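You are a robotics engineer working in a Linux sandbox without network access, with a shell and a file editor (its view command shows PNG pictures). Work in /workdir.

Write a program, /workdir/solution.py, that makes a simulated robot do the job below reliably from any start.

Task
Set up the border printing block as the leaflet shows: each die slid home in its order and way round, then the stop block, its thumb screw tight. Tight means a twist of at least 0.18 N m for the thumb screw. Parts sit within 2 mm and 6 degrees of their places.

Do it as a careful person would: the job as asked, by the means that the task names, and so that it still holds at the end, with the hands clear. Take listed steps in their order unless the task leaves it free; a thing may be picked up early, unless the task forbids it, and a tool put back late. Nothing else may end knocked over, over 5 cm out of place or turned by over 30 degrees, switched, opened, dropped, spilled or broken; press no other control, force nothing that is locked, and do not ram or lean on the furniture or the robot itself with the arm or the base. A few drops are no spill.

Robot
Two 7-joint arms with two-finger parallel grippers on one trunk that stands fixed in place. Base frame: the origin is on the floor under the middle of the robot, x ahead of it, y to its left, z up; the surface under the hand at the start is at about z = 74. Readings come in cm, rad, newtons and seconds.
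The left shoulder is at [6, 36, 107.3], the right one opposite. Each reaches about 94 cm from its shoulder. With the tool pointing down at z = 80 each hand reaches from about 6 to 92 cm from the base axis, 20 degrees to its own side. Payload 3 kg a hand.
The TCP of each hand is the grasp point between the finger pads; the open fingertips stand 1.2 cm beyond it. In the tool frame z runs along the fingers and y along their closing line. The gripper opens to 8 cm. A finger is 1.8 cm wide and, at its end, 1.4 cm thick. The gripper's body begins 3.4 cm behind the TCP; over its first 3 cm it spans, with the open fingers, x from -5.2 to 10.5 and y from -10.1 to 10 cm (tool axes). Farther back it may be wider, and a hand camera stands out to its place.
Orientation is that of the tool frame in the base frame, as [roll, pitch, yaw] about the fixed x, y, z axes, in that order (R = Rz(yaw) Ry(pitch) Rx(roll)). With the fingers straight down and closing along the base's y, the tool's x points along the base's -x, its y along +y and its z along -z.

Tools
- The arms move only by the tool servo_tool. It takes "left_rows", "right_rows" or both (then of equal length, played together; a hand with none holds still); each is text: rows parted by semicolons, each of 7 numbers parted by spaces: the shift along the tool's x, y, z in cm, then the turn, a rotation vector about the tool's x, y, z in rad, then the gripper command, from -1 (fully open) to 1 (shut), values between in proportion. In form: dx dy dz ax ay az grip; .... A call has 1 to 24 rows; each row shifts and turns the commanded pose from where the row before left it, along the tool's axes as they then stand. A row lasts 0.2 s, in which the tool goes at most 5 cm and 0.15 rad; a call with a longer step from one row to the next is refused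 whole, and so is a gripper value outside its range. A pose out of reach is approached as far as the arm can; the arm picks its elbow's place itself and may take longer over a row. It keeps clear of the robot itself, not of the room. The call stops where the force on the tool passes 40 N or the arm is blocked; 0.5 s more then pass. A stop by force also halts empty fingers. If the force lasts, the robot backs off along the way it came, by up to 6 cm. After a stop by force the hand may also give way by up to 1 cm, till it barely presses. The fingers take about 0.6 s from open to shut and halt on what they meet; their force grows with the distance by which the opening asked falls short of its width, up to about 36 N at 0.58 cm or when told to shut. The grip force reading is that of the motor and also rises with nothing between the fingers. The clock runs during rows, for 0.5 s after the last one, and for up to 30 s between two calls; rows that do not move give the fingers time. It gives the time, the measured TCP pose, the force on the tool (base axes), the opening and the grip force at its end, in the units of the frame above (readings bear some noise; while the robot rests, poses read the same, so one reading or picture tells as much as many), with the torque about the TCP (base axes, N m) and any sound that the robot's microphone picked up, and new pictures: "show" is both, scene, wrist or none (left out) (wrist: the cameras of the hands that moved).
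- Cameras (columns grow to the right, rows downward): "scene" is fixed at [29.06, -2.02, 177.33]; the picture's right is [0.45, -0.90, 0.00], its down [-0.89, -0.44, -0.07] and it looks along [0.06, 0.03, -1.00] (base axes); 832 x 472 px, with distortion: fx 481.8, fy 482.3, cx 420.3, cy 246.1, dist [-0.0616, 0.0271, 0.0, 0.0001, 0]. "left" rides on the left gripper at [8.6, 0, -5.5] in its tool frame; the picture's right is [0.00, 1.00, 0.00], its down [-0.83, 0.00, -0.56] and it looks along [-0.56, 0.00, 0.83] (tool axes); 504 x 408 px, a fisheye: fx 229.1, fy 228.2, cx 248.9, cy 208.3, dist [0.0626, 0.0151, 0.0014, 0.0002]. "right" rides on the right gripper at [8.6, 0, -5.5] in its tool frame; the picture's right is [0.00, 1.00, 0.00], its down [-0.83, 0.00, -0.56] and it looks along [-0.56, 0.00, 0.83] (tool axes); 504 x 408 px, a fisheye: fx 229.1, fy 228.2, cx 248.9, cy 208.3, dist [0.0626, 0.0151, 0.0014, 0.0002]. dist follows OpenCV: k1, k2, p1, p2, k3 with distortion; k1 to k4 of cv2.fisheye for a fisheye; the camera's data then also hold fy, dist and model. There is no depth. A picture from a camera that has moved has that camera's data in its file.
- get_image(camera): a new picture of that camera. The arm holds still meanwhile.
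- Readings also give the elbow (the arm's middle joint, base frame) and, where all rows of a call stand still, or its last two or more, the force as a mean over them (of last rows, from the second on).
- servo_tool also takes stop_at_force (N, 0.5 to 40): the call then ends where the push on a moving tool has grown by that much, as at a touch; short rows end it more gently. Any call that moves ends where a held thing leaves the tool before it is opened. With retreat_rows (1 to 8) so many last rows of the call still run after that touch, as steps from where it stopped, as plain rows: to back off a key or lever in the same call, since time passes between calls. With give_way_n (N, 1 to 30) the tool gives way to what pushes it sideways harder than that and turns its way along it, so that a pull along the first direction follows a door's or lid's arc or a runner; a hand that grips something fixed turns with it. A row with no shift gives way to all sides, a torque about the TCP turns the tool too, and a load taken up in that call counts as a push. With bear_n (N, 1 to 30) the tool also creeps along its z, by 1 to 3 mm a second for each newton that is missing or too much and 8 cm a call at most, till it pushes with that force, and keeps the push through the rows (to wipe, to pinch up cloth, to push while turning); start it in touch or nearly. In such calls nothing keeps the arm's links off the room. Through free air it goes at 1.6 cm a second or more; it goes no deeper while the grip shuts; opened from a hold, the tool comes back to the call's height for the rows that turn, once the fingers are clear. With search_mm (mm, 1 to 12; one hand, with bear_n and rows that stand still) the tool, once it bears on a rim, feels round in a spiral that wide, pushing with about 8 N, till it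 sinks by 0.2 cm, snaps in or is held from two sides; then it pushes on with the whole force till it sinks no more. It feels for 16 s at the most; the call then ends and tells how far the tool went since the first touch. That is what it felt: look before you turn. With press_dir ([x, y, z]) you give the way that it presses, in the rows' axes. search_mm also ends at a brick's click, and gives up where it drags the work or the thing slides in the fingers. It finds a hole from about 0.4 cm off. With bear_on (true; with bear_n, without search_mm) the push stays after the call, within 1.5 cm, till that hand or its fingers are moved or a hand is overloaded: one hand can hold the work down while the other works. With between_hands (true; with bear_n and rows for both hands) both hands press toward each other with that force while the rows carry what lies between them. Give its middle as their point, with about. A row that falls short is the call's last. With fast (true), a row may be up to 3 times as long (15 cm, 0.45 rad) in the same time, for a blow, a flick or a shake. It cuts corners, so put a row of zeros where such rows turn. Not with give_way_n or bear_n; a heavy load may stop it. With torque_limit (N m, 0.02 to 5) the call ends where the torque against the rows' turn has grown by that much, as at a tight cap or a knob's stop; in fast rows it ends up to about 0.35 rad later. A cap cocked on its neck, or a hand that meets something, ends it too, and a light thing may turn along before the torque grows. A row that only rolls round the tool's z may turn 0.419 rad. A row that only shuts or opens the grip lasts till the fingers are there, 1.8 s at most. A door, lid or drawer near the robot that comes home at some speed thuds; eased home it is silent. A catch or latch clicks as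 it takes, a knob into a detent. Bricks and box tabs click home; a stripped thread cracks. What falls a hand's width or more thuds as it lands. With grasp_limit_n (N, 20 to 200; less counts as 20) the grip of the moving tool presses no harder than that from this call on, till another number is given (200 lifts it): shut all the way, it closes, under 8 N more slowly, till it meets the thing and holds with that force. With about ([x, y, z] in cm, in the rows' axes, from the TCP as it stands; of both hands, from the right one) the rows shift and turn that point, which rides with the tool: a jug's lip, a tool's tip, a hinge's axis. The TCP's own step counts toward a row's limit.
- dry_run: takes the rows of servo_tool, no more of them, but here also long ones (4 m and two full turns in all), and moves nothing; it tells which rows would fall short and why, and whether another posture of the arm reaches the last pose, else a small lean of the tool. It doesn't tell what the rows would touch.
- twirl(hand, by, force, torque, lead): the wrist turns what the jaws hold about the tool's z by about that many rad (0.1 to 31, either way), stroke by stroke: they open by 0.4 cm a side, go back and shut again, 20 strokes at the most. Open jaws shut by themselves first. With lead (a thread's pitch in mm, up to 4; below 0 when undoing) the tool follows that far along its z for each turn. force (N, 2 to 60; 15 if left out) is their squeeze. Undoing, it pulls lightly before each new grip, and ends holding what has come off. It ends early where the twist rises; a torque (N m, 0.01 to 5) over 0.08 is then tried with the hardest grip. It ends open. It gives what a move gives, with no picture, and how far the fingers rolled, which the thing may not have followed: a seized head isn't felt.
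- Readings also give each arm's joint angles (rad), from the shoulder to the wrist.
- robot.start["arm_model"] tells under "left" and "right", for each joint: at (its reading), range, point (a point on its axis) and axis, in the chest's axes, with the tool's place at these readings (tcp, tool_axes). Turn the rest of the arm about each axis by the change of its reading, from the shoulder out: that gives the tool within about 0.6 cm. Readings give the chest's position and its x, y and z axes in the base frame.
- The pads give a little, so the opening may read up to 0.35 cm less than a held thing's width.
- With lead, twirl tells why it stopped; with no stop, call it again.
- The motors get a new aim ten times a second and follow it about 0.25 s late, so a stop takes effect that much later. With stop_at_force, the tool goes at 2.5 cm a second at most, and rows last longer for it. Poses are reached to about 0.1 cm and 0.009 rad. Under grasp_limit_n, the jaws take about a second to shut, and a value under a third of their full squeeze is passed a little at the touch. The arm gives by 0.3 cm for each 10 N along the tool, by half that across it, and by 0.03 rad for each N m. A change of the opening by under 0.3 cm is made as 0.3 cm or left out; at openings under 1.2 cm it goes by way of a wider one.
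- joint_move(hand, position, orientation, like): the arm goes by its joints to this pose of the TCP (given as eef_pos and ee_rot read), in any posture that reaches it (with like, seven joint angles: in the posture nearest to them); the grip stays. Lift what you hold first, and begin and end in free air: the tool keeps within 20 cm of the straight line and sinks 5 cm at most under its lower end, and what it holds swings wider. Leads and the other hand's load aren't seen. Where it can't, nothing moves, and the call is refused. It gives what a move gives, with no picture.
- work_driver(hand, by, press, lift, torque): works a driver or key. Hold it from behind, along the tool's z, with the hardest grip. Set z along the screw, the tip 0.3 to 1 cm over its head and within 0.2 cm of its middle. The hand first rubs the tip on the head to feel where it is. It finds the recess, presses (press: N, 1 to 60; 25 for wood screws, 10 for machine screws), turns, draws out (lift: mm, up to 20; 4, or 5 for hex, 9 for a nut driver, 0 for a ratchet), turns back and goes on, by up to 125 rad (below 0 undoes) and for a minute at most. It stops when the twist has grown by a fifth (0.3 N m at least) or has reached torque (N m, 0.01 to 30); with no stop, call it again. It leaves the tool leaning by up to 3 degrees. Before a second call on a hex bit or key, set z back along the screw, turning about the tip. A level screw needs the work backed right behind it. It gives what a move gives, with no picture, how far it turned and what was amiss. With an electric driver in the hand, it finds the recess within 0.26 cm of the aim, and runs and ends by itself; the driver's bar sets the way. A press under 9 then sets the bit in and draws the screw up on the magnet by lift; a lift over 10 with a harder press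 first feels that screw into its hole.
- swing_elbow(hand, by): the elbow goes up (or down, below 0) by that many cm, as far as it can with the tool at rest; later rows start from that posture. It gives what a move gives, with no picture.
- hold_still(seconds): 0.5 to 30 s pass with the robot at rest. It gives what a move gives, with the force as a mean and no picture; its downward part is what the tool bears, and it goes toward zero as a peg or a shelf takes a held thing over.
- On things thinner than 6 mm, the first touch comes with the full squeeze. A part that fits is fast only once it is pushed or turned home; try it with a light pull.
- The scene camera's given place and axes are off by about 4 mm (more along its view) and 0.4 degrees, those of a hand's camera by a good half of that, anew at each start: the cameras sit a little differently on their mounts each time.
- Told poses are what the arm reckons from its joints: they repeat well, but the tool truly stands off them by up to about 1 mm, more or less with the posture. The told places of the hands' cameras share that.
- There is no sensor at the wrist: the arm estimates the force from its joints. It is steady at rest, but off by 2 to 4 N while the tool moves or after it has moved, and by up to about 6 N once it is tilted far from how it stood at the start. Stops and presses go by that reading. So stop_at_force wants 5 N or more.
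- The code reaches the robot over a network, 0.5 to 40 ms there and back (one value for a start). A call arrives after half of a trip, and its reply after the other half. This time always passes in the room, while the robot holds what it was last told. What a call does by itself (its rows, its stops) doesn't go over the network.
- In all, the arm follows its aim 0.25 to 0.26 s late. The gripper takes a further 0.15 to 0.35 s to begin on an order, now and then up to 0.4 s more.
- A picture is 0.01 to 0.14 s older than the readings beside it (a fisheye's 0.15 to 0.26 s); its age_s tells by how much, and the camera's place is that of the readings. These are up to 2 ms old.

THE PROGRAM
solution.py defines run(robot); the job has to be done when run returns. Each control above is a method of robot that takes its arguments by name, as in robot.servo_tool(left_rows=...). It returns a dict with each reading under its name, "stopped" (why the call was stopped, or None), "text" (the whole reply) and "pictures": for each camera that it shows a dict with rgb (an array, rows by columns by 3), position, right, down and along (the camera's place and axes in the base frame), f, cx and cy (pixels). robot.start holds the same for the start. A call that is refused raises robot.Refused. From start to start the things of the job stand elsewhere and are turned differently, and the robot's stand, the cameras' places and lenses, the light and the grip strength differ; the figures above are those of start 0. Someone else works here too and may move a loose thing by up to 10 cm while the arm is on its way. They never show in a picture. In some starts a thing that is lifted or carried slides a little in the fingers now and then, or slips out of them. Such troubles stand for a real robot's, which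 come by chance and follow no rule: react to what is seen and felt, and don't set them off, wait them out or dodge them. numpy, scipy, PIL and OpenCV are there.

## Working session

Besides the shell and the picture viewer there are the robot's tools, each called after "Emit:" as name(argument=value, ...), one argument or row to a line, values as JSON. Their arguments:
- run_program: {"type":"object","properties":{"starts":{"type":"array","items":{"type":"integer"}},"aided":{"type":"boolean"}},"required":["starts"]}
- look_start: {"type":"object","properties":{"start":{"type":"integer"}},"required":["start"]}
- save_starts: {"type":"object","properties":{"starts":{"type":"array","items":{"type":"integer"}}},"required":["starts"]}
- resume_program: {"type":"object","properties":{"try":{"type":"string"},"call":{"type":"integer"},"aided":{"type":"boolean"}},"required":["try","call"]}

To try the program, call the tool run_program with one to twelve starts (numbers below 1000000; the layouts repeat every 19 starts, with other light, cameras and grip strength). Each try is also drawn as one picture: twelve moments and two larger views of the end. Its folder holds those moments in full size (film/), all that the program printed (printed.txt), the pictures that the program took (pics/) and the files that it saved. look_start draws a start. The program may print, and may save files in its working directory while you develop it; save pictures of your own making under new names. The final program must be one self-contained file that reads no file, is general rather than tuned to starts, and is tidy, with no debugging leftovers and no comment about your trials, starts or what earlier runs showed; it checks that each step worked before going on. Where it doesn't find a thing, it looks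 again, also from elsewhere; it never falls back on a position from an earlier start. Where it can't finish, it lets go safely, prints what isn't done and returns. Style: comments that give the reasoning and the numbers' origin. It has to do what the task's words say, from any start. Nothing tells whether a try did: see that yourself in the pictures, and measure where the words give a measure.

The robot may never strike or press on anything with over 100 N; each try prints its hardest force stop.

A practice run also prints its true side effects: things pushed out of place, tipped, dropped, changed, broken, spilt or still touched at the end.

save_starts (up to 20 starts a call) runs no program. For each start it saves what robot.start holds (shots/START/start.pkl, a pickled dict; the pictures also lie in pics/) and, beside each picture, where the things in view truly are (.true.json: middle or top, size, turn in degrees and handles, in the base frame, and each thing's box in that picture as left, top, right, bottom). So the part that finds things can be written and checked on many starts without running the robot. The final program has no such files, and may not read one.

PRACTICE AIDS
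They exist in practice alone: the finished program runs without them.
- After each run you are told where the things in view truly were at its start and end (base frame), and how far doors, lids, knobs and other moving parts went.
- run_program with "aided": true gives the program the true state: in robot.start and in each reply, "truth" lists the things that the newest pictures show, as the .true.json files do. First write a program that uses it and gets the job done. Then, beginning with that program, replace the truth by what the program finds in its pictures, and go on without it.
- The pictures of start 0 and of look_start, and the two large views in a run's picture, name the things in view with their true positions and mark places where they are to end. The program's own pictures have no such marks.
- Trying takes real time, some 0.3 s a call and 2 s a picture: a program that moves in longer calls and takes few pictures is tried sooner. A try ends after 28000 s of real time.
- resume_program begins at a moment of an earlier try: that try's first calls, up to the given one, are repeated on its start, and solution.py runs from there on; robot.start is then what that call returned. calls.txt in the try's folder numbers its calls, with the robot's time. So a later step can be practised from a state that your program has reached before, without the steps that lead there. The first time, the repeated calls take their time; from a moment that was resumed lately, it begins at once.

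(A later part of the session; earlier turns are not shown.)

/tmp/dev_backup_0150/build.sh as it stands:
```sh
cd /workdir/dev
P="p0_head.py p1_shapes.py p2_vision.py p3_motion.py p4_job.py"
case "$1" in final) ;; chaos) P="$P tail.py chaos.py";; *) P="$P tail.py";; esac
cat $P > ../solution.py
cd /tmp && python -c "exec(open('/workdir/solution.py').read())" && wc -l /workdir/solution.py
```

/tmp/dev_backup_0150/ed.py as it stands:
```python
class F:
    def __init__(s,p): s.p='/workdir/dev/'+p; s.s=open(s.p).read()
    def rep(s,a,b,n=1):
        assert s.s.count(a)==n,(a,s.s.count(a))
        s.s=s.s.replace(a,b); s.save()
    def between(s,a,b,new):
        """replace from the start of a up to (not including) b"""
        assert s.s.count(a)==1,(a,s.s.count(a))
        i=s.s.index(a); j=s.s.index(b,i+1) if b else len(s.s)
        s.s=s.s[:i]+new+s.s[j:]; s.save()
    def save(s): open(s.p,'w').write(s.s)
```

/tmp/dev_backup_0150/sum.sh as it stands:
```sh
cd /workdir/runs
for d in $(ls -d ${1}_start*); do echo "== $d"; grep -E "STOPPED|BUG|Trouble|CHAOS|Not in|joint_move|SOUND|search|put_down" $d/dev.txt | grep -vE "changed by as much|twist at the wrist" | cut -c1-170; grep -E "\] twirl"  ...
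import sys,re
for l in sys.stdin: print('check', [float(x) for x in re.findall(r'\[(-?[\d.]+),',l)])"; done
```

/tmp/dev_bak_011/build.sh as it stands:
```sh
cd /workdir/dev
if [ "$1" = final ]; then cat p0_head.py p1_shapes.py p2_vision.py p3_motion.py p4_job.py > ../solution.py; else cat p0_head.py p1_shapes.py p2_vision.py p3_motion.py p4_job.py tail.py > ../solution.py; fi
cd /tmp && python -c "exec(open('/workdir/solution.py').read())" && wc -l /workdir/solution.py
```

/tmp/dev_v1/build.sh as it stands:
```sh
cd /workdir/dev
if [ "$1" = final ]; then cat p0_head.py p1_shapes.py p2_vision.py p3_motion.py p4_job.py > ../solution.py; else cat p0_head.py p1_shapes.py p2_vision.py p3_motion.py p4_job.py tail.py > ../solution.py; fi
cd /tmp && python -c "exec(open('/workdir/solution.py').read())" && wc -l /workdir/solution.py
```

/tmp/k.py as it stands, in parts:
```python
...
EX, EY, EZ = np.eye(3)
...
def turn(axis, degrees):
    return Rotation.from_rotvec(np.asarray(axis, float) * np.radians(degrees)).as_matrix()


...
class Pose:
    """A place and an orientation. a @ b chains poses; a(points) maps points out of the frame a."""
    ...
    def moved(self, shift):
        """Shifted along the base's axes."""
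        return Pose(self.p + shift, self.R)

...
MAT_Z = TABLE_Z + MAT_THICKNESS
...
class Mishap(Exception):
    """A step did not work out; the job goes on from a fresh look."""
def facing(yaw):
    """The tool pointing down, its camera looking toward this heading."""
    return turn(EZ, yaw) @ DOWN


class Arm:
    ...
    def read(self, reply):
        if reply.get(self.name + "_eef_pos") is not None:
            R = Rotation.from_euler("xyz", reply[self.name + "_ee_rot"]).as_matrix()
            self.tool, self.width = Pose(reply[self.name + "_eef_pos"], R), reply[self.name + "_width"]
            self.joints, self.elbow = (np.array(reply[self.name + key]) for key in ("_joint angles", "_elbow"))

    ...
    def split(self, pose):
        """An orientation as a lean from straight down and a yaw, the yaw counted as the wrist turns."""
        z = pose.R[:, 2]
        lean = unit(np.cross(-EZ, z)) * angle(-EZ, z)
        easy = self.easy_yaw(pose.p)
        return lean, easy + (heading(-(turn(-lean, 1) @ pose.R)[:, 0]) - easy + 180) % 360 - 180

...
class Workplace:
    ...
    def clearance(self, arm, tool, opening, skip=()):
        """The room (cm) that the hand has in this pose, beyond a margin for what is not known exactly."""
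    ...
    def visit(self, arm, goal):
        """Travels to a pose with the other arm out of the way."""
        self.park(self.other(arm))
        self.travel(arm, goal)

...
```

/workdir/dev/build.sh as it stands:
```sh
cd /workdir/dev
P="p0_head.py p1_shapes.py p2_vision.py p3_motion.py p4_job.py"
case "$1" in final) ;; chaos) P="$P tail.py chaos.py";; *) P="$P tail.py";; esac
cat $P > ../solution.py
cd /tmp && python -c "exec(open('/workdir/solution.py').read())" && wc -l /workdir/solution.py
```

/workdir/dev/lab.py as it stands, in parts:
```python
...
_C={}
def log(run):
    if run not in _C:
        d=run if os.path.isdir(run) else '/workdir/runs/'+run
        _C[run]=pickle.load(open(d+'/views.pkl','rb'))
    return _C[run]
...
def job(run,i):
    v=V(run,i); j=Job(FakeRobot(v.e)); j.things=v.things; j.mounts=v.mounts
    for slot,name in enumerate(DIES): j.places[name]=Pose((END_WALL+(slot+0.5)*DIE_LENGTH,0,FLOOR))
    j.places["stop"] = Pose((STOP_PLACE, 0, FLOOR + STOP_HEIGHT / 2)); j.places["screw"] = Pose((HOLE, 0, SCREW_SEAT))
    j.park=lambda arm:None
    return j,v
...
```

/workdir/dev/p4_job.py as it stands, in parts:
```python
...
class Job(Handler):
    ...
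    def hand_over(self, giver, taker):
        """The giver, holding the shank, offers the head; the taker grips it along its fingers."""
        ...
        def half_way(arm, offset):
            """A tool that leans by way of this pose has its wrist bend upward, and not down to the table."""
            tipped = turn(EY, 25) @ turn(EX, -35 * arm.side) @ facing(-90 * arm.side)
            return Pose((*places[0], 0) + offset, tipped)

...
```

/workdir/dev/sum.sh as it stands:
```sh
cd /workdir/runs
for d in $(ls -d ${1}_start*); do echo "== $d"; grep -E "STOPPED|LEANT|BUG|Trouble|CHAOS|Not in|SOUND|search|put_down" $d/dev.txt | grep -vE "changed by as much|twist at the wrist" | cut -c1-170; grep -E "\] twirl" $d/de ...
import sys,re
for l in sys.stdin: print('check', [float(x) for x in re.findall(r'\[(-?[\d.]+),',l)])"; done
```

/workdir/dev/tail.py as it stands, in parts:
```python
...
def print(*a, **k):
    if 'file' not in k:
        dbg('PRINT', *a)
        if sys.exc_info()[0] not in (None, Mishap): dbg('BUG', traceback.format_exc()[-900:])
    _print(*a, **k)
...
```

Emit:
run_program(
  starts=[217],
  aided=true,
)

```text
start 217: the program ran to its end; ended at 808 s after 405 calls; force stops 0; side effects: none; picture: runs/047_start217/film.png
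truly, at the start (base frame, cm): lotus die middle [62.2, -32.5, 76.2], turned 149.0 degrees; fish die middle [51.7, -3.9, 76.2], turned 39.0 degrees; elephant die middle [56.0, -34.6, 76.2], turned -58.0 degrees; leaf die middle [74.8, 25.6, 76.2], turned 115.0 degrees; sun die middle [77.8, -7.6, 76.2], turned 148.0 degrees; stop block middle [46.9, -18.4, 75.5], turned -22.0 degrees; thumb screw middle [71.1, 2.0, 76.1], turned 116.0 degrees; screw rest middle [54.5, 24.0, 75.7], turned -90.0 degrees; die holder middle [64.5, -4.0, 76.0], turned -90.0 degrees; grey project board middle [61.5, -4.0, 74.4], turned -90.0 degrees; printing block leaflet middle [95.4, -10.0, 87.3], turned -86.0 degrees
truly, at the end (base frame, cm): lotus die middle [62.2, -32.5, 76.2], turned 149.0 degrees; fish die middle [51.7, -3.9, 76.2], turned 39.0 degrees; elephant die middle [56.0, -34.6, 76.2], turned -58.0 degrees; leaf die middle [74.8, 25.6, 76.2], turned 115.0 degrees; sun die middle [77.8, -7.6, 76.2], turned 148.0 degrees; stop block middle [46.9, -18.4, 75.5], turned -22.0 degrees; thumb screw middle [71.1, 2.0, 76.1], turned 116.0 degrees; screw rest middle [54.5, 24.0, 75.7], turned -90.0 degrees
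54.5 (28, 10) 130 90 {'left': 112, 'right': 131} l139 l115 r138 l112 r136 r134 q4 1.0 2.1 q3 2.54 2.44 z 91 r131
54.5 (28, 10) 130 45 {'left': 116, 'right': 128} l139 l116 r130 l128 r139 r134 q4 0.8 1.3 q3 2.55 2.36 z 85 r128
54.5 (38, 1) 150 90 {'left': 127, 'right': 130} l138 l127 r138 l134 r135 r133 q4 1.7 2.1 q3 2.50 2.44 z 91 r130
54.5 (38, 1) 150 45 {'left': 131, 'right': 130} l138 l131 r138 l134 r139 r136 q4 1.5 1.7 q3 2.45 2.34 z 85 r130
54.5 (55, 30) -140 90 {'left': 133, 'right': 126} l136 l135 r126 l134 r131 r131 q4 1.9 1.7 q3 2.52 2.39 z 91 r127
54.5 (55, 30) -140 45 {'left': 134, 'right': 130} l137 l135 r138 l136 r139 r136 q4 1.7 1.7 q3 2.45 2.34 z 85 r130
44.5 (28, 10) 130 90 {'left': 111, 'right': 120} l139 l114 r123 l111 r120 r127 q4 0.8 1.5 q3 2.30 2.14 z 91 r133
44.5 (28, 10) 130 45 {'left': 114, 'right': 132} l139 l114 r134 l126 r137 r134 q4 0.5 1.6 q3 2.33 2.11 z 85 r135
44.5 (38, 1) 150 90 {'left': 127, 'right': 120} l138 l127 r124 l130 r120 r126 q4 1.6 1.5 q3 2.23 2.14 z 91 r133
44.5 (38, 1) 150 45 {'left': 125, 'right': 132} l138 l125 r134 l131 r137 r134 q4 1.1 1.5 q3 2.25 2.10 z 85 r135
44.5 (55, 30) -140 90 {'left': 131, 'right': 120} l137 l131 r124 l131 r120 r127 q4 1.9 1.5 q3 2.25 2.14 z 91 r133
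44.5 (55, 30) -140 45 {'left': 132, 'right': 132} l137 l132 r134 l133 r137 r134 q4 1.5 1.6 q3 2.21 2.11 z 85 r135
64.5 (28, 10) 130 90 {'left': 118, 'right': 120} l123 l130 r124 l118 r120 r127 q4 1.1 1.5 q3 2.23 2.12 z 91 r120
64.5 (28, 10) 130 45 {'left': 112, 'right': 125} l139 l112 r134 l125 r137 r133 q4 0.3 1.5 q3 2.31 2.08 z 85 r125
```

```bash
cd /workdir; python3 - <<'EOF'
exec(open('/workdir/dev/ed.py').read())
f=F('p4_job.py')
f.between('''        def half_way(arm, offset):''','''            offer = Pose((*place, z)''','''        def half_way(arm, aside):
            """A tool that leans by way of this pose has its wrist bend upward, and not down to the table."""
            tipped = turn(EY, 25) @ turn(EX, -35 * arm.side) @ facing(-90 * arm.side)
            poses = [Pose((*places[0], z), tipped).moved(EY * aside * arm.side) for z in heights]
            return next((pose for pose in poses if self.clearance(arm, pose, 5, ["hand"]) > 1.5), poses[-1])

        # Beside the holder and as low as there is room, in case the screw drops. Within 42 cm of the robot's
        # middle, the arms would be folded nearly to their ends.
        x, y, _ = self.things["holder"].p
        places = [(max(x + ahead, 42), aside) for ahead in (-10 if x > 52 else 9, -4, 4)
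                  for aside in (np.clip(y, -4, 4), 0, 6, -6)]
        heights = np.arange(MAT_Z + 7, MAT_Z + 22, 1.5)
        self.visit(giver, half_way(giver, 0))
        self.travel(taker, half_way(taker, 16))
        for place, z in itertools.product(places, heights):
''')
EOF
cat dev/chaos.py; cat > dev/t21.py <<'EOF'
import sys
exec(open('/workdir/dev/lab.py').read())
done=set()
for d in sorted(glob.glob('/workdir/runs/0[234]*_start*'),reverse=True):
    s=int(d.split('start')[1])
    if s%19 in done or not os.path.exists(d+'/views.pkl'): continue
    L=log(d); idx=[i for i,e in enumerate(L) if 'hand_over' in e.get('by','')]
    if not idx: _C.clear(); continue
    done.add(s%19); out=[]
    for lean in (45,90):
        j,v=job(d,idx[0]); g,t=j.arms; rec=[]
        g.holds,g.grip_width='screw',0.45; g.width=0.45; g.grasp=Pose((0,0,1.2)) if lean==90 else Pose((-0.9,0,0.3),turn(EY,-90)); t.tool=t.park
        def travel(arm,goal):
            rec.append('%s%.0f/%.0f(%.1f)'%(arm.name[0],goal.p[0],goal.p[2]-MAT_Z,j.clearance(arm,goal,arm.width))); arm.tool=goal
            if arm.holds: j.things['screw']=goal@arm.grasp
            if len(rec)==4: raise Mishap('x')
        j.travel=travel
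        try: j.hand_over(g,t)
        except Mishap as m: out.append(' '.join(rec)+(str(m) if len(rec)<4 else ''))
    print(s%19,'%.0f'%j.things['holder'].p[0],' | '.join(out)); _C.clear()
EOF
python3 dev/t21.py
```

```text
# ---- development only: drop parts on purpose, to practise the recovery ----
_move = Workplace.move
_drops = collections.Counter(); _rng = []
def move(self, arm, *goals, step=3.5):
    if not _rng: _rng.append(np.random.default_rng(int(abs(self.robot.start['left_eef_pos'][0]) * 100) + int(np.sum(self.robot.start['pictures']['scene']['rgb'][::50, ::50]))))
    rng = _rng[0]
    poses = arm.through(list(goals), step, ease=True)
    name = arm.holds
    odds = {'screw': 0.3, 'stop': 0.5}.get(name, 0.25)
    if name and step == 3.5 and not self.other(arm).holds and len(poses) > 6 and _drops[name] < 1 + (name == 'screw') and self.things[name].p[2] > 77.5 and rng.random() < odds:
        _drops[name] += 1
        k = int(len(poses) * rng.uniform(0.3, 1) ** 0.7) - 3
        if k > 0: self.play({arm: poses[:k]})
        k = max(k, 0)
        arm.opening = arm.width + 1.2
        part = (poses[k:] + poses[-1:] * 5)[:5]
        rows = arm.rows(part)
        arm.read(self.robot.servo_tool(**{arm.name + '_rows': rows}))
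        dbg('CHAOS', name, _ps(arm.tool))
        self.fingers(arm, 0)
        raise Mishap('chaos did not drop')
    return _move(self, arm, *goals, step=step)
Workplace.move = move
13 65 l55/10(2.5) r55/7(2.9) l55/7(1.2) r49/13(1.8) | l55/10(2.5) r55/7(2.9) l55/13(2.1) r49/13(2.1)
11 65 l55/8(1.7) r55/8(2.2) l55/7(1.2) r49/13(1.8) | l55/8(1.7) r55/8(2.2) l55/13(2.1) r49/13(2.1)
6 59 l49/10(2.5) r49/7(2.9) l49/7(1.2) r43/13(1.8) | l49/10(2.5) r49/7(2.9) l49/13(2.1) r43/13(2.1)
18 55 l45/10(2.5) r45/7(2.9) l45/7(1.2) r39/13(1.8) | l45/10(2.5) r45/7(2.9) l45/13(2.1) r39/13(2.1)
15 45 l54/7(2.3) r54/7(2.9) l54/7(1.2) r48/13(1.8) | l54/7(2.3) r54/7(2.9) l54/13(2.1) r48/13(2.1)
3 49 l58/8(2.0) r58/7(2.9) l58/7(1.2) r52/13(1.8) | l58/8(2.0) r58/7(2.9) l58/16(4.8) r52/16(2.2)
2 64 l54/10(2.5) r54/7(2.9) l54/7(1.2) r48/13(1.8) | l54/10(2.5) r54/7(2.9) l54/13(2.1) r48/13(2.1)
8 65 l55/10(2.5) r55/7(2.9) l55/7(1.2) r49/13(1.8) | l55/10(2.5) r55/7(2.9) l55/13(2.1) r49/13(2.1)
12 54 l44/10(2.5) r44/7(2.5) l44/7(1.2) r38/13(1.8) | l44/10(2.5) r44/7(2.5) l44/13(2.1) r38/13(2.1)
7 60 l50/10(2.5) r50/7(2.9) l50/7(1.2) r44/13(1.8) | l50/10(2.5) r50/7(2.9) l50/13(2.1) r44/13(2.1)
17 60 l50/10(2.5) r50/7(2.9) l50/7(1.2) r44/13(1.8) | l50/10(2.5) r50/7(2.9) l50/13(2.1) r44/13(2.1)
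16 55 l45/10(2.5) r45/7(2.9) l45/7(1.2) r39/13(1.8) | l45/10(2.5) r45/7(2.9) l45/13(2.1) r39/13(2.1)
14 60 l50/10(2.5) r50/7(2.6) l50/7(1.2) r44/13(1.8) | l50/10(2.5) r50/7(2.6) l50/13(2.1) r44/13(2.1)
10 45 l54/7(2.9) r54/7(2.9) l54/7(1.2) r48/13(1.8) | l54/7(2.9) r54/7(2.9) l54/13(2.1) r48/13(2.1)
9 50 l59/7(2.9) r59/7(2.9) l59/7(1.2) r53/13(1.8) | l59/7(2.9) r59/7(2.9) l59/16(5.1) r53/16(2.3)
0 50 l59/7(2.9) r59/7(2.9) l59/7(1.2) r53/13(1.8) | l59/7(2.9) r59/7(2.9) l59/16(5.1) r53/16(2.3)
5 49 l58/7(2.5) r58/7(2.9) l58/7(1.2) r52/13(1.8) | l58/7(2.5) r58/7(2.9) l58/13(2.1) r52/13(2.1)
4 50 l59/7(2.7) r59/7(2.9) l59/7(1.2) r53/13(1.8) | l59/7(2.7) r59/7(2.9) l59/16(5.1) r53/16(2.3)
1 59 l49/10(2.5) r49/7(2.9) l49/7(1.2) r43/13(1.8) | l49/10(2.5) r49/7(2.9) l49/13(2.1) r43/13(2.1)
```

```bash
cd /workdir; sed -i "s/{'screw': 0.3, 'stop': 0.5}.get(name, 0.25)/{'screw': 0.45, 'stop': 0.25}.get(name, 0.05)/" dev/chaos.py; sh dev/build.sh chaos
```

```text
2214 /workdir/solution.py
```

Emit:
run_program(
  starts=[219,300,304,307,308,309,313,314],
  aided=true,
)

```text
start 219: the program ran to its end; ended at 1228 s after 576 calls; force stops 0; side effects: none; picture: runs/048_start219/film.png
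truly, at the start (base frame, cm): lotus die middle [43.0, -22.9, 76.2], turned 176.0 degrees; fish die middle [25.5, 19.0, 76.2], turned 81.0 degrees; elephant die middle [42.0, -15.8, 76.2], turned -142.0 degrees; leaf die middle [57.5, 24.4, 76.2], turned 180.0 degrees; sun die middle [58.7, 4.0, 76.1], turned -105.0 degrees; stop block middle [28.4, 2.1, 75.5], turned 179.0 degrees; thumb screw middle [51.2, 10.2, 76.1], turned -84.0 degrees; printing block leaflet middle [75.7, 3.1, 87.3], turned -92.0 degrees; die holder middle [44.5, 6.0, 76.0], turned -90.0 degrees; grey project board middle [41.5, 6.0, 74.4], turned -90.0 degrees; screw rest middle [34.5, 34.0, 75.7], turned -90.0 degrees
truly, at the end (base frame, cm): lotus die middle [44.5, 18.2, 77.6], turned -91.0 degrees; fish die middle [44.5, 15.0, 77.6], turned -91.0 degrees; elephant die middle [44.5, 11.8, 77.6], turned -91.0 degrees; leaf die middle [44.5, 8.6, 77.6], turned -91.0 degrees; sun die middle [44.4, 5.4, 77.6], turned 89.0 degrees; stop block middle [44.4, 0.8, 76.9], turned -91.0 degrees; thumb screw middle [44.4, -0.6, 77.1], turned 89.0 degrees; screw rest middle [34.5, 34.0, 75.7], turned -90.0 degrees
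The leaflet shows: lotus, fish, elephant, leaf, sun
Trouble: the lotus slipped out
Trouble: the elephant slipped out
Trouble: the elephant drags the holder along
Trouble: the leaf slipped out
Trouble: the leaf does not go down into the bay
The block is set up.
clock 1228.3 calls 576 views 114

start 300: the program ran to its end; ended at 1074 s after 488 calls; force stops 0; side effects: none; picture: runs/048_start300/film.png
truly, at the start (base frame, cm): lotus die middle [32.1, -13.3, 76.2], turned 150.0 degrees; fish die middle [32.5, 7.5, 76.2], turned 146.0 degrees; elephant die middle [41.4, -19.4, 76.2], turned 22.0 degrees; leaf die middle [27.4, -1.8, 76.2], turned -164.0 degrees; sun die middle [25.4, 9.7, 76.2], turned -140.0 degrees; stop block middle [55.3, 2.3, 75.5], turned -119.0 degrees; thumb screw middle [54.4, 15.5, 76.1], turned 154.0 degrees; screw rest middle [34.5, 34.0, 75.7], turned -90.0 degrees; die holder middle [44.5, 6.0, 76.0], turned -90.0 degrees; printing block leaflet middle [75.2, 0.3, 87.3], turned -83.0 degrees; grey project board middle [41.5, 6.0, 74.4], turned -90.0 degrees
truly, at the end (base frame, cm): lotus die middle [44.5, 16.1, 77.6], turned -90.0 degrees; fish die middle [44.5, 12.9, 77.6], turned -90.0 degrees; elephant die middle [44.5, 9.7, 77.6], turned -90.0 degrees; leaf die middle [44.5, 6.5, 77.6], turned -90.0 degrees; sun die middle [44.5, 3.3, 77.6], turned -90.0 degrees; stop block middle [44.5, -1.3, 76.9], turned -90.0 degrees; thumb screw middle [44.5, -2.7, 77.1], turned 64.0 degrees; screw rest middle [34.5, 34.0, 75.7], turned -90.0 degrees
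The leaflet shows: lotus, fish, elephant, leaf, sun
Trouble: the leaf slipped out
Trouble: the screw slipped out
Trouble: the screw slipped out
The block is set up.
clock 1073.8 calls 488 views 94

start 304: the program ran to its end; ended at 1232 s after 564 calls; force stops 0; side effects: none; picture: runs/048_start304/film.png
truly, at the start (base frame, cm): lotus die middle [48.3, -21.5, 76.2], turned 141.0 degrees; fish die middle [40.9, 16.7, 76.2], turned -114.0 degrees; elephant die middle [39.7, -26.4, 76.2], turned 4.0 degrees; leaf die middle [39.2, 1.3, 76.2], turned -129.0 degrees; sun die middle [48.0, 25.8, 76.2], turned 96.0 degrees; stop block middle [63.3, -25.0, 75.5], turned -121.0 degrees; thumb screw middle [38.6, 8.4, 76.1], turned -86.0 degrees; die holder middle [49.5, 1.0, 76.0], turned -90.0 degrees; screw rest middle [39.5, 29.0, 75.7], turned -90.0 degrees; grey project board middle [46.5, 1.0, 74.4], turned -90.0 degrees; printing block leaflet middle [80.4, -2.1, 87.3], turned -93.0 degrees
truly, at the end (base frame, cm): lotus die middle [49.4, 11.4, 77.6], turned -88.0 degrees; fish die middle [49.5, 8.2, 77.6], turned -88.0 degrees; elephant die middle [49.7, 5.0, 77.6], turned -88.0 degrees; leaf die middle [49.7, 1.8, 77.6], turned -88.0 degrees; sun die middle [49.8, -1.4, 77.6], turned 92.0 degrees; stop block middle [50.0, -5.9, 76.9], turned -88.0 degrees; thumb screw middle [50.0, -7.4, 77.1], turned -23.0 degrees; screw rest middle [39.5, 29.0, 75.7], turned -90.0 degrees
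The leaflet shows: lotus, fish, elephant, leaf, sun
Trouble: the screw slipped out
Trouble: the screw slipped out
Trouble: the screw slipped out
Trouble: the screw slipped out
The block is set up.
clock 1232.1 calls 564 views 112

start 307: the program ran to its end; ended at 1106 s after 487 calls; force stops 0; side effects: none; picture: runs/048_start307/film.png
truly, at the start (base frame, cm): lotus die middle [38.2, -35.6, 76.2], turned -105.0 degrees; fish die middle [29.3, 9.8, 76.1], turned -82.0 degrees; elephant die middle [44.2, -25.6, 76.2], turned 155.0 degrees; leaf die middle [38.1, 9.4, 76.2], turned -120.0 degrees; sun die middle [57.4, -3.3, 76.2], turned 117.0 degrees; stop block middle [56.7, -31.5, 75.5], turned -157.0 degrees; thumb screw middle [59.4, 5.1, 76.1], turned 83.0 degrees; die holder middle [49.5, -4.0, 76.0], turned -90.0 degrees; grey project board middle [46.5, -4.0, 74.4], turned -90.0 degrees; screw rest middle [39.5, 24.0, 75.7], turned -90.0 degrees
truly, at the end (base frame, cm): lotus die middle [49.3, 6.4, 77.6], turned -91.0 degrees; fish die middle [49.2, 3.2, 77.6], turned -91.0 degrees; elephant die middle [49.2, 0.0, 77.6], turned -91.0 degrees; leaf die middle [49.1, -3.2, 77.6], turned -91.0 degrees; sun die middle [49.1, -6.4, 77.6], turned 89.0 degrees; stop block middle [49.0, -10.9, 76.9], turned -90.0 degrees; thumb screw middle [48.9, -12.3, 77.1], turned 137.0 degrees; screw rest middle [39.6, 24.0, 75.7], turned -90.0 degrees
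The leaflet shows: lotus, fish, elephant, leaf, sun
Trouble: the elephant slipped out
Trouble: the screw slipped out
Trouble: the screw slipped out
The block is set up.
clock 1106.2 calls 487 views 95

start 308: the program ran to its end; ended at 1094 s after 478 calls; force stops 0; side effects: none; picture: runs/048_start308/film.png
truly, at the start (base frame, cm): lotus die middle [37.1, -30.9, 76.2], turned 114.0 degrees; fish die middle [54.4, 23.4, 76.2], turned 8.0 degrees; elephant die middle [48.2, -20.9, 76.2], turned -19.0 degrees; leaf die middle [45.8, 11.3, 76.2], turned 167.0 degrees; sun die middle [61.8, 10.2, 76.2], turned 179.0 degrees; stop block middle [57.5, -21.0, 75.5], turned -39.0 degrees; thumb screw middle [32.7, -2.2, 76.1], turned 19.0 degrees; printing block leaflet middle [79.7, -6.1, 87.3], turned -88.0 degrees; die holder middle [49.5, -4.0, 76.0], turned -90.0 degrees; grey project board middle [46.5, -4.0, 74.4], turned -90.0 degrees; screw rest middle [39.5, 24.0, 75.7], turned -90.0 degrees
truly, at the end (base frame, cm): lotus die middle [49.3, 6.9, 77.6], turned -91.0 degrees; fish die middle [49.2, 3.7, 77.6], turned -91.0 degrees; elephant die middle [49.1, 0.5, 77.6], turned -91.0 degrees; leaf die middle [49.1, -2.7, 77.6], turned -91.0 degrees; sun die middle [49.0, -5.9, 77.6], turned 89.0 degrees; stop block middle [48.9, -10.4, 76.9], turned -90.0 degrees; thumb screw middle [48.9, -11.9, 77.1], turned -16.0 degrees; screw rest middle [39.5, 24.0, 75.7], turned -90.0 degrees
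The leaflet shows: lotus, fish, elephant, leaf, sun
Trouble: the screw slipped out
Trouble: the screw slipped out
The block is set up.
clock 1094.1 calls 478 views 93

start 309: the program ran to its end; ended at 1235 s after 566 calls; force stops 0; side effects: none; picture: runs/048_start309/film.png
truly, at the start (base frame, cm): lotus die middle [36.1, -23.5, 76.2], turned -46.0 degrees; fish die middle [33.7, 17.9, 76.2], turned 144.0 degrees; elephant die middle [41.3, -15.8, 76.2], turned -108.0 degrees; leaf die middle [55.8, 16.2, 76.2], turned 1.0 degrees; sun die middle [60.3, 26.4, 76.2], turned -87.0 degrees; stop block middle [36.0, 11.5, 75.5], turned -173.0 degrees; thumb screw middle [42.5, 16.8, 76.1], turned -177.0 degrees; screw rest middle [39.5, 34.0, 75.7], turned -90.0 degrees; die holder middle [49.5, 6.0, 76.0], turned -90.0 degrees; grey project board middle [46.5, 6.0, 74.4], turned -90.0 degrees; printing block leaflet middle [81.3, 3.5, 87.3], turned -74.0 degrees
truly, at the end (base frame, cm): lotus die middle [49.4, 15.8, 77.6], turned -91.0 degrees; fish die middle [49.4, 12.6, 77.6], turned -91.0 degrees; elephant die middle [49.3, 9.4, 77.6], turned -91.0 degrees; leaf die middle [49.3, 6.2, 77.6], turned -91.0 degrees; sun die middle [49.3, 3.0, 77.6], turned -91.0 degrees; stop block middle [49.2, -1.6, 76.9], turned -91.0 degrees; thumb screw middle [49.2, -3.0, 77.1], turned -65.0 degrees; screw rest middle [39.6, 34.0, 75.7], turned -90.0 degrees
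The leaflet shows: lotus, fish, elephant, leaf, sun
Trouble: the screw slipped out
Trouble: the screw slipped out
The block is set up.
clock 1235.5 calls 566 views 109

start 313: the program ran to its end; ended at 1321 s after 575 calls; force stops 0; side effects: none; picture: runs/048_start313/film.png
truly, at the start (base frame, cm): lotus die middle [38.2, -12.5, 76.2], turned 168.0 degrees; fish die middle [31.0, 13.4, 76.2], turned 125.0 degrees; elephant die middle [47.7, -18.4, 76.2], turned 6.0 degrees; leaf die middle [30.1, -7.7, 76.2], turned -19.0 degrees; sun die middle [52.2, 26.4, 76.2], turned -111.0 degrees; stop block middle [62.4, 3.5, 75.5], turned 85.0 degrees; thumb screw middle [60.4, 20.3, 76.1], turned -40.0 degrees; screw rest middle [39.5, 29.0, 75.7], turned -90.0 degrees; die holder middle [49.5, 1.0, 76.0], turned -90.0 degrees; grey project board middle [46.5, 1.0, 74.4], turned -90.0 degrees; printing block leaflet middle [79.9, -2.3, 87.3], turned -87.0 degrees
truly, at the end (base frame, cm): lotus die middle [49.3, 11.7, 77.6], turned -90.0 degrees; fish die middle [49.4, 8.5, 77.6], turned -90.0 degrees; elephant die middle [49.4, 5.2, 77.6], turned -90.0 degrees; leaf die middle [49.4, 2.0, 77.6], turned -90.0 degrees; sun die middle [49.4, -1.2, 77.6], turned -90.0 degrees; stop block middle [49.4, -5.7, 76.9], turned -90.0 degrees; thumb screw middle [49.4, -7.1, 77.1], turned -20.0 degrees; screw rest middle [39.5, 29.0, 75.7], turned -90.0 degrees
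The leaflet shows: lotus, fish, elephant, leaf, sun
Trouble: the lotus sticks in the channel
Trouble: the sun slipped out
Trouble: the stop slipped out
Trouble: the screw slipped out
Trouble: the screw slipped out
The block is set up.
clock 1320.9 calls 575 views 111

start 314: the program ran to its end; ended at 1410 s after 578 calls; force stops 0; side effects: none; picture: runs/048_start314/film.png
truly, at the start (base frame, cm): lotus die middle [43.0, -22.9, 76.2], turned 176.0 degrees; fish die middle [25.5, 19.0, 76.2], turned 81.0 degrees; elephant die middle [42.0, -15.8, 76.2], turned -142.0 degrees; leaf die middle [57.5, 24.4, 76.2], turned 180.0 degrees; sun die middle [58.7, 4.0, 76.1], turned -106.0 degrees; stop block middle [28.4, 2.1, 75.5], turned 178.0 degrees; thumb screw middle [51.2, 10.1, 76.1], turned -84.0 degrees; die holder middle [44.5, 6.0, 76.0], turned -90.0 degrees; grey project board middle [41.5, 6.0, 74.4], turned -90.0 degrees; printing block leaflet middle [75.7, 3.1, 87.3], turned -92.0 degrees; screw rest middle [34.5, 34.0, 75.7], turned -90.0 degrees
truly, at the end (base frame, cm): lotus die middle [44.2, 16.1, 77.6], turned -90.0 degrees; fish die middle [44.2, 12.9, 77.6], turned -90.0 degrees; elephant die middle [44.2, 9.7, 77.6], turned -90.0 degrees; leaf die middle [44.2, 6.5, 77.6], turned -90.0 degrees; sun die middle [44.2, 3.3, 77.6], turned -90.0 degrees; stop block middle [44.2, -1.2, 76.9], turned -90.0 degrees; thumb screw middle [44.2, -2.7, 77.1], turned 17.0 degrees; screw rest middle [34.6, 34.0, 75.7], turned -90.0 degrees
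The leaflet shows: lotus, fish, elephant, leaf, sun
Trouble: the sun slipped out
Trouble: the sun slipped out
Trouble: the screw slipped out
Trouble: the screw slipped out
The block is set up.
clock 1410.2 calls 578 views 111
```

```bash
cd /workdir && sh dev/sum.sh 048 | grep -E "LEANT|BUG|STOPPED|ELBOW" | head -40; ls; cat dev/build.sh; wc -l dev/p*.py
```

```text
[59 138] STOPPED servo_tool stopped in row 7 (right hand): the held thing left the tool; the commanded pose is now the [[0.9, 1.7, 0.9], 8.01, [1.0, 0.0, 0.9], 0.0]
[173 336] STOPPED servo_tool stopped in row 13 (right hand): the held thing left the tool; the commanded pose is now th [[1.0, 1.4, 1.1], 8.01, [-0.4, -0.6, 1.4], 0.0]
[252 492] STOPPED servo_tool stopped in row 13 (left hand): the held thing left the tool; the commanded pose is now the [[-0.2, -0.8, -0.3], 0.0, [-0.5, -1.1, 2.0], 4.17]
[328 584] STOPPED servo_tool stopped in row 12 (right hand): the held thing left the tool; the commanded pose is now th [[-0.1, -1.6, 0.0], 4.13, [-0.1, 0.5, -1.0], 0.0]
[412 737] STOPPED servo_tool stopped in row 10 (left hand): the held thing left the tool; the commanded pose is now the [[0.6, 0.0, -0.1], 0.0, [-0.1, -0.4, 0.5], 1.4]
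[438 774] STOPPED servo_tool stopped in row 12 (left hand): the held thing left the tool; the commanded pose is now the [[0.9, -1.6, 0.2], 0.0, [-1.6, 1.1, 0.1], 1.4]
[304 608] STOPPED servo_tool stopped in row 11 (left hand): the held thing left the tool; the commanded pose is now the [[-0.4, -1.6, 1.4], 0.0, [-0.8, -1.3, 1.6], 4.16]
dev
pics
runs
shots
solution.py
start0
cd /workdir/dev
P="p0_head.py p1_shapes.py p2_vision.py p3_motion.py p4_job.py"
case "$1" in final) ;; chaos) P="$P tail.py chaos.py";; *) P="$P tail.py";; esac
cat $P > ../solution.py
cd /tmp && python -c "exec(open('/workdir/solution.py').read())" && wc -l /workdir/solution.py
    31 dev/p0_head.py
   307 dev/p1_shapes.py
   644 dev/p2_vision.py
   266 dev/p3_motion.py
   861 dev/p4_job.py
  2109 total
```

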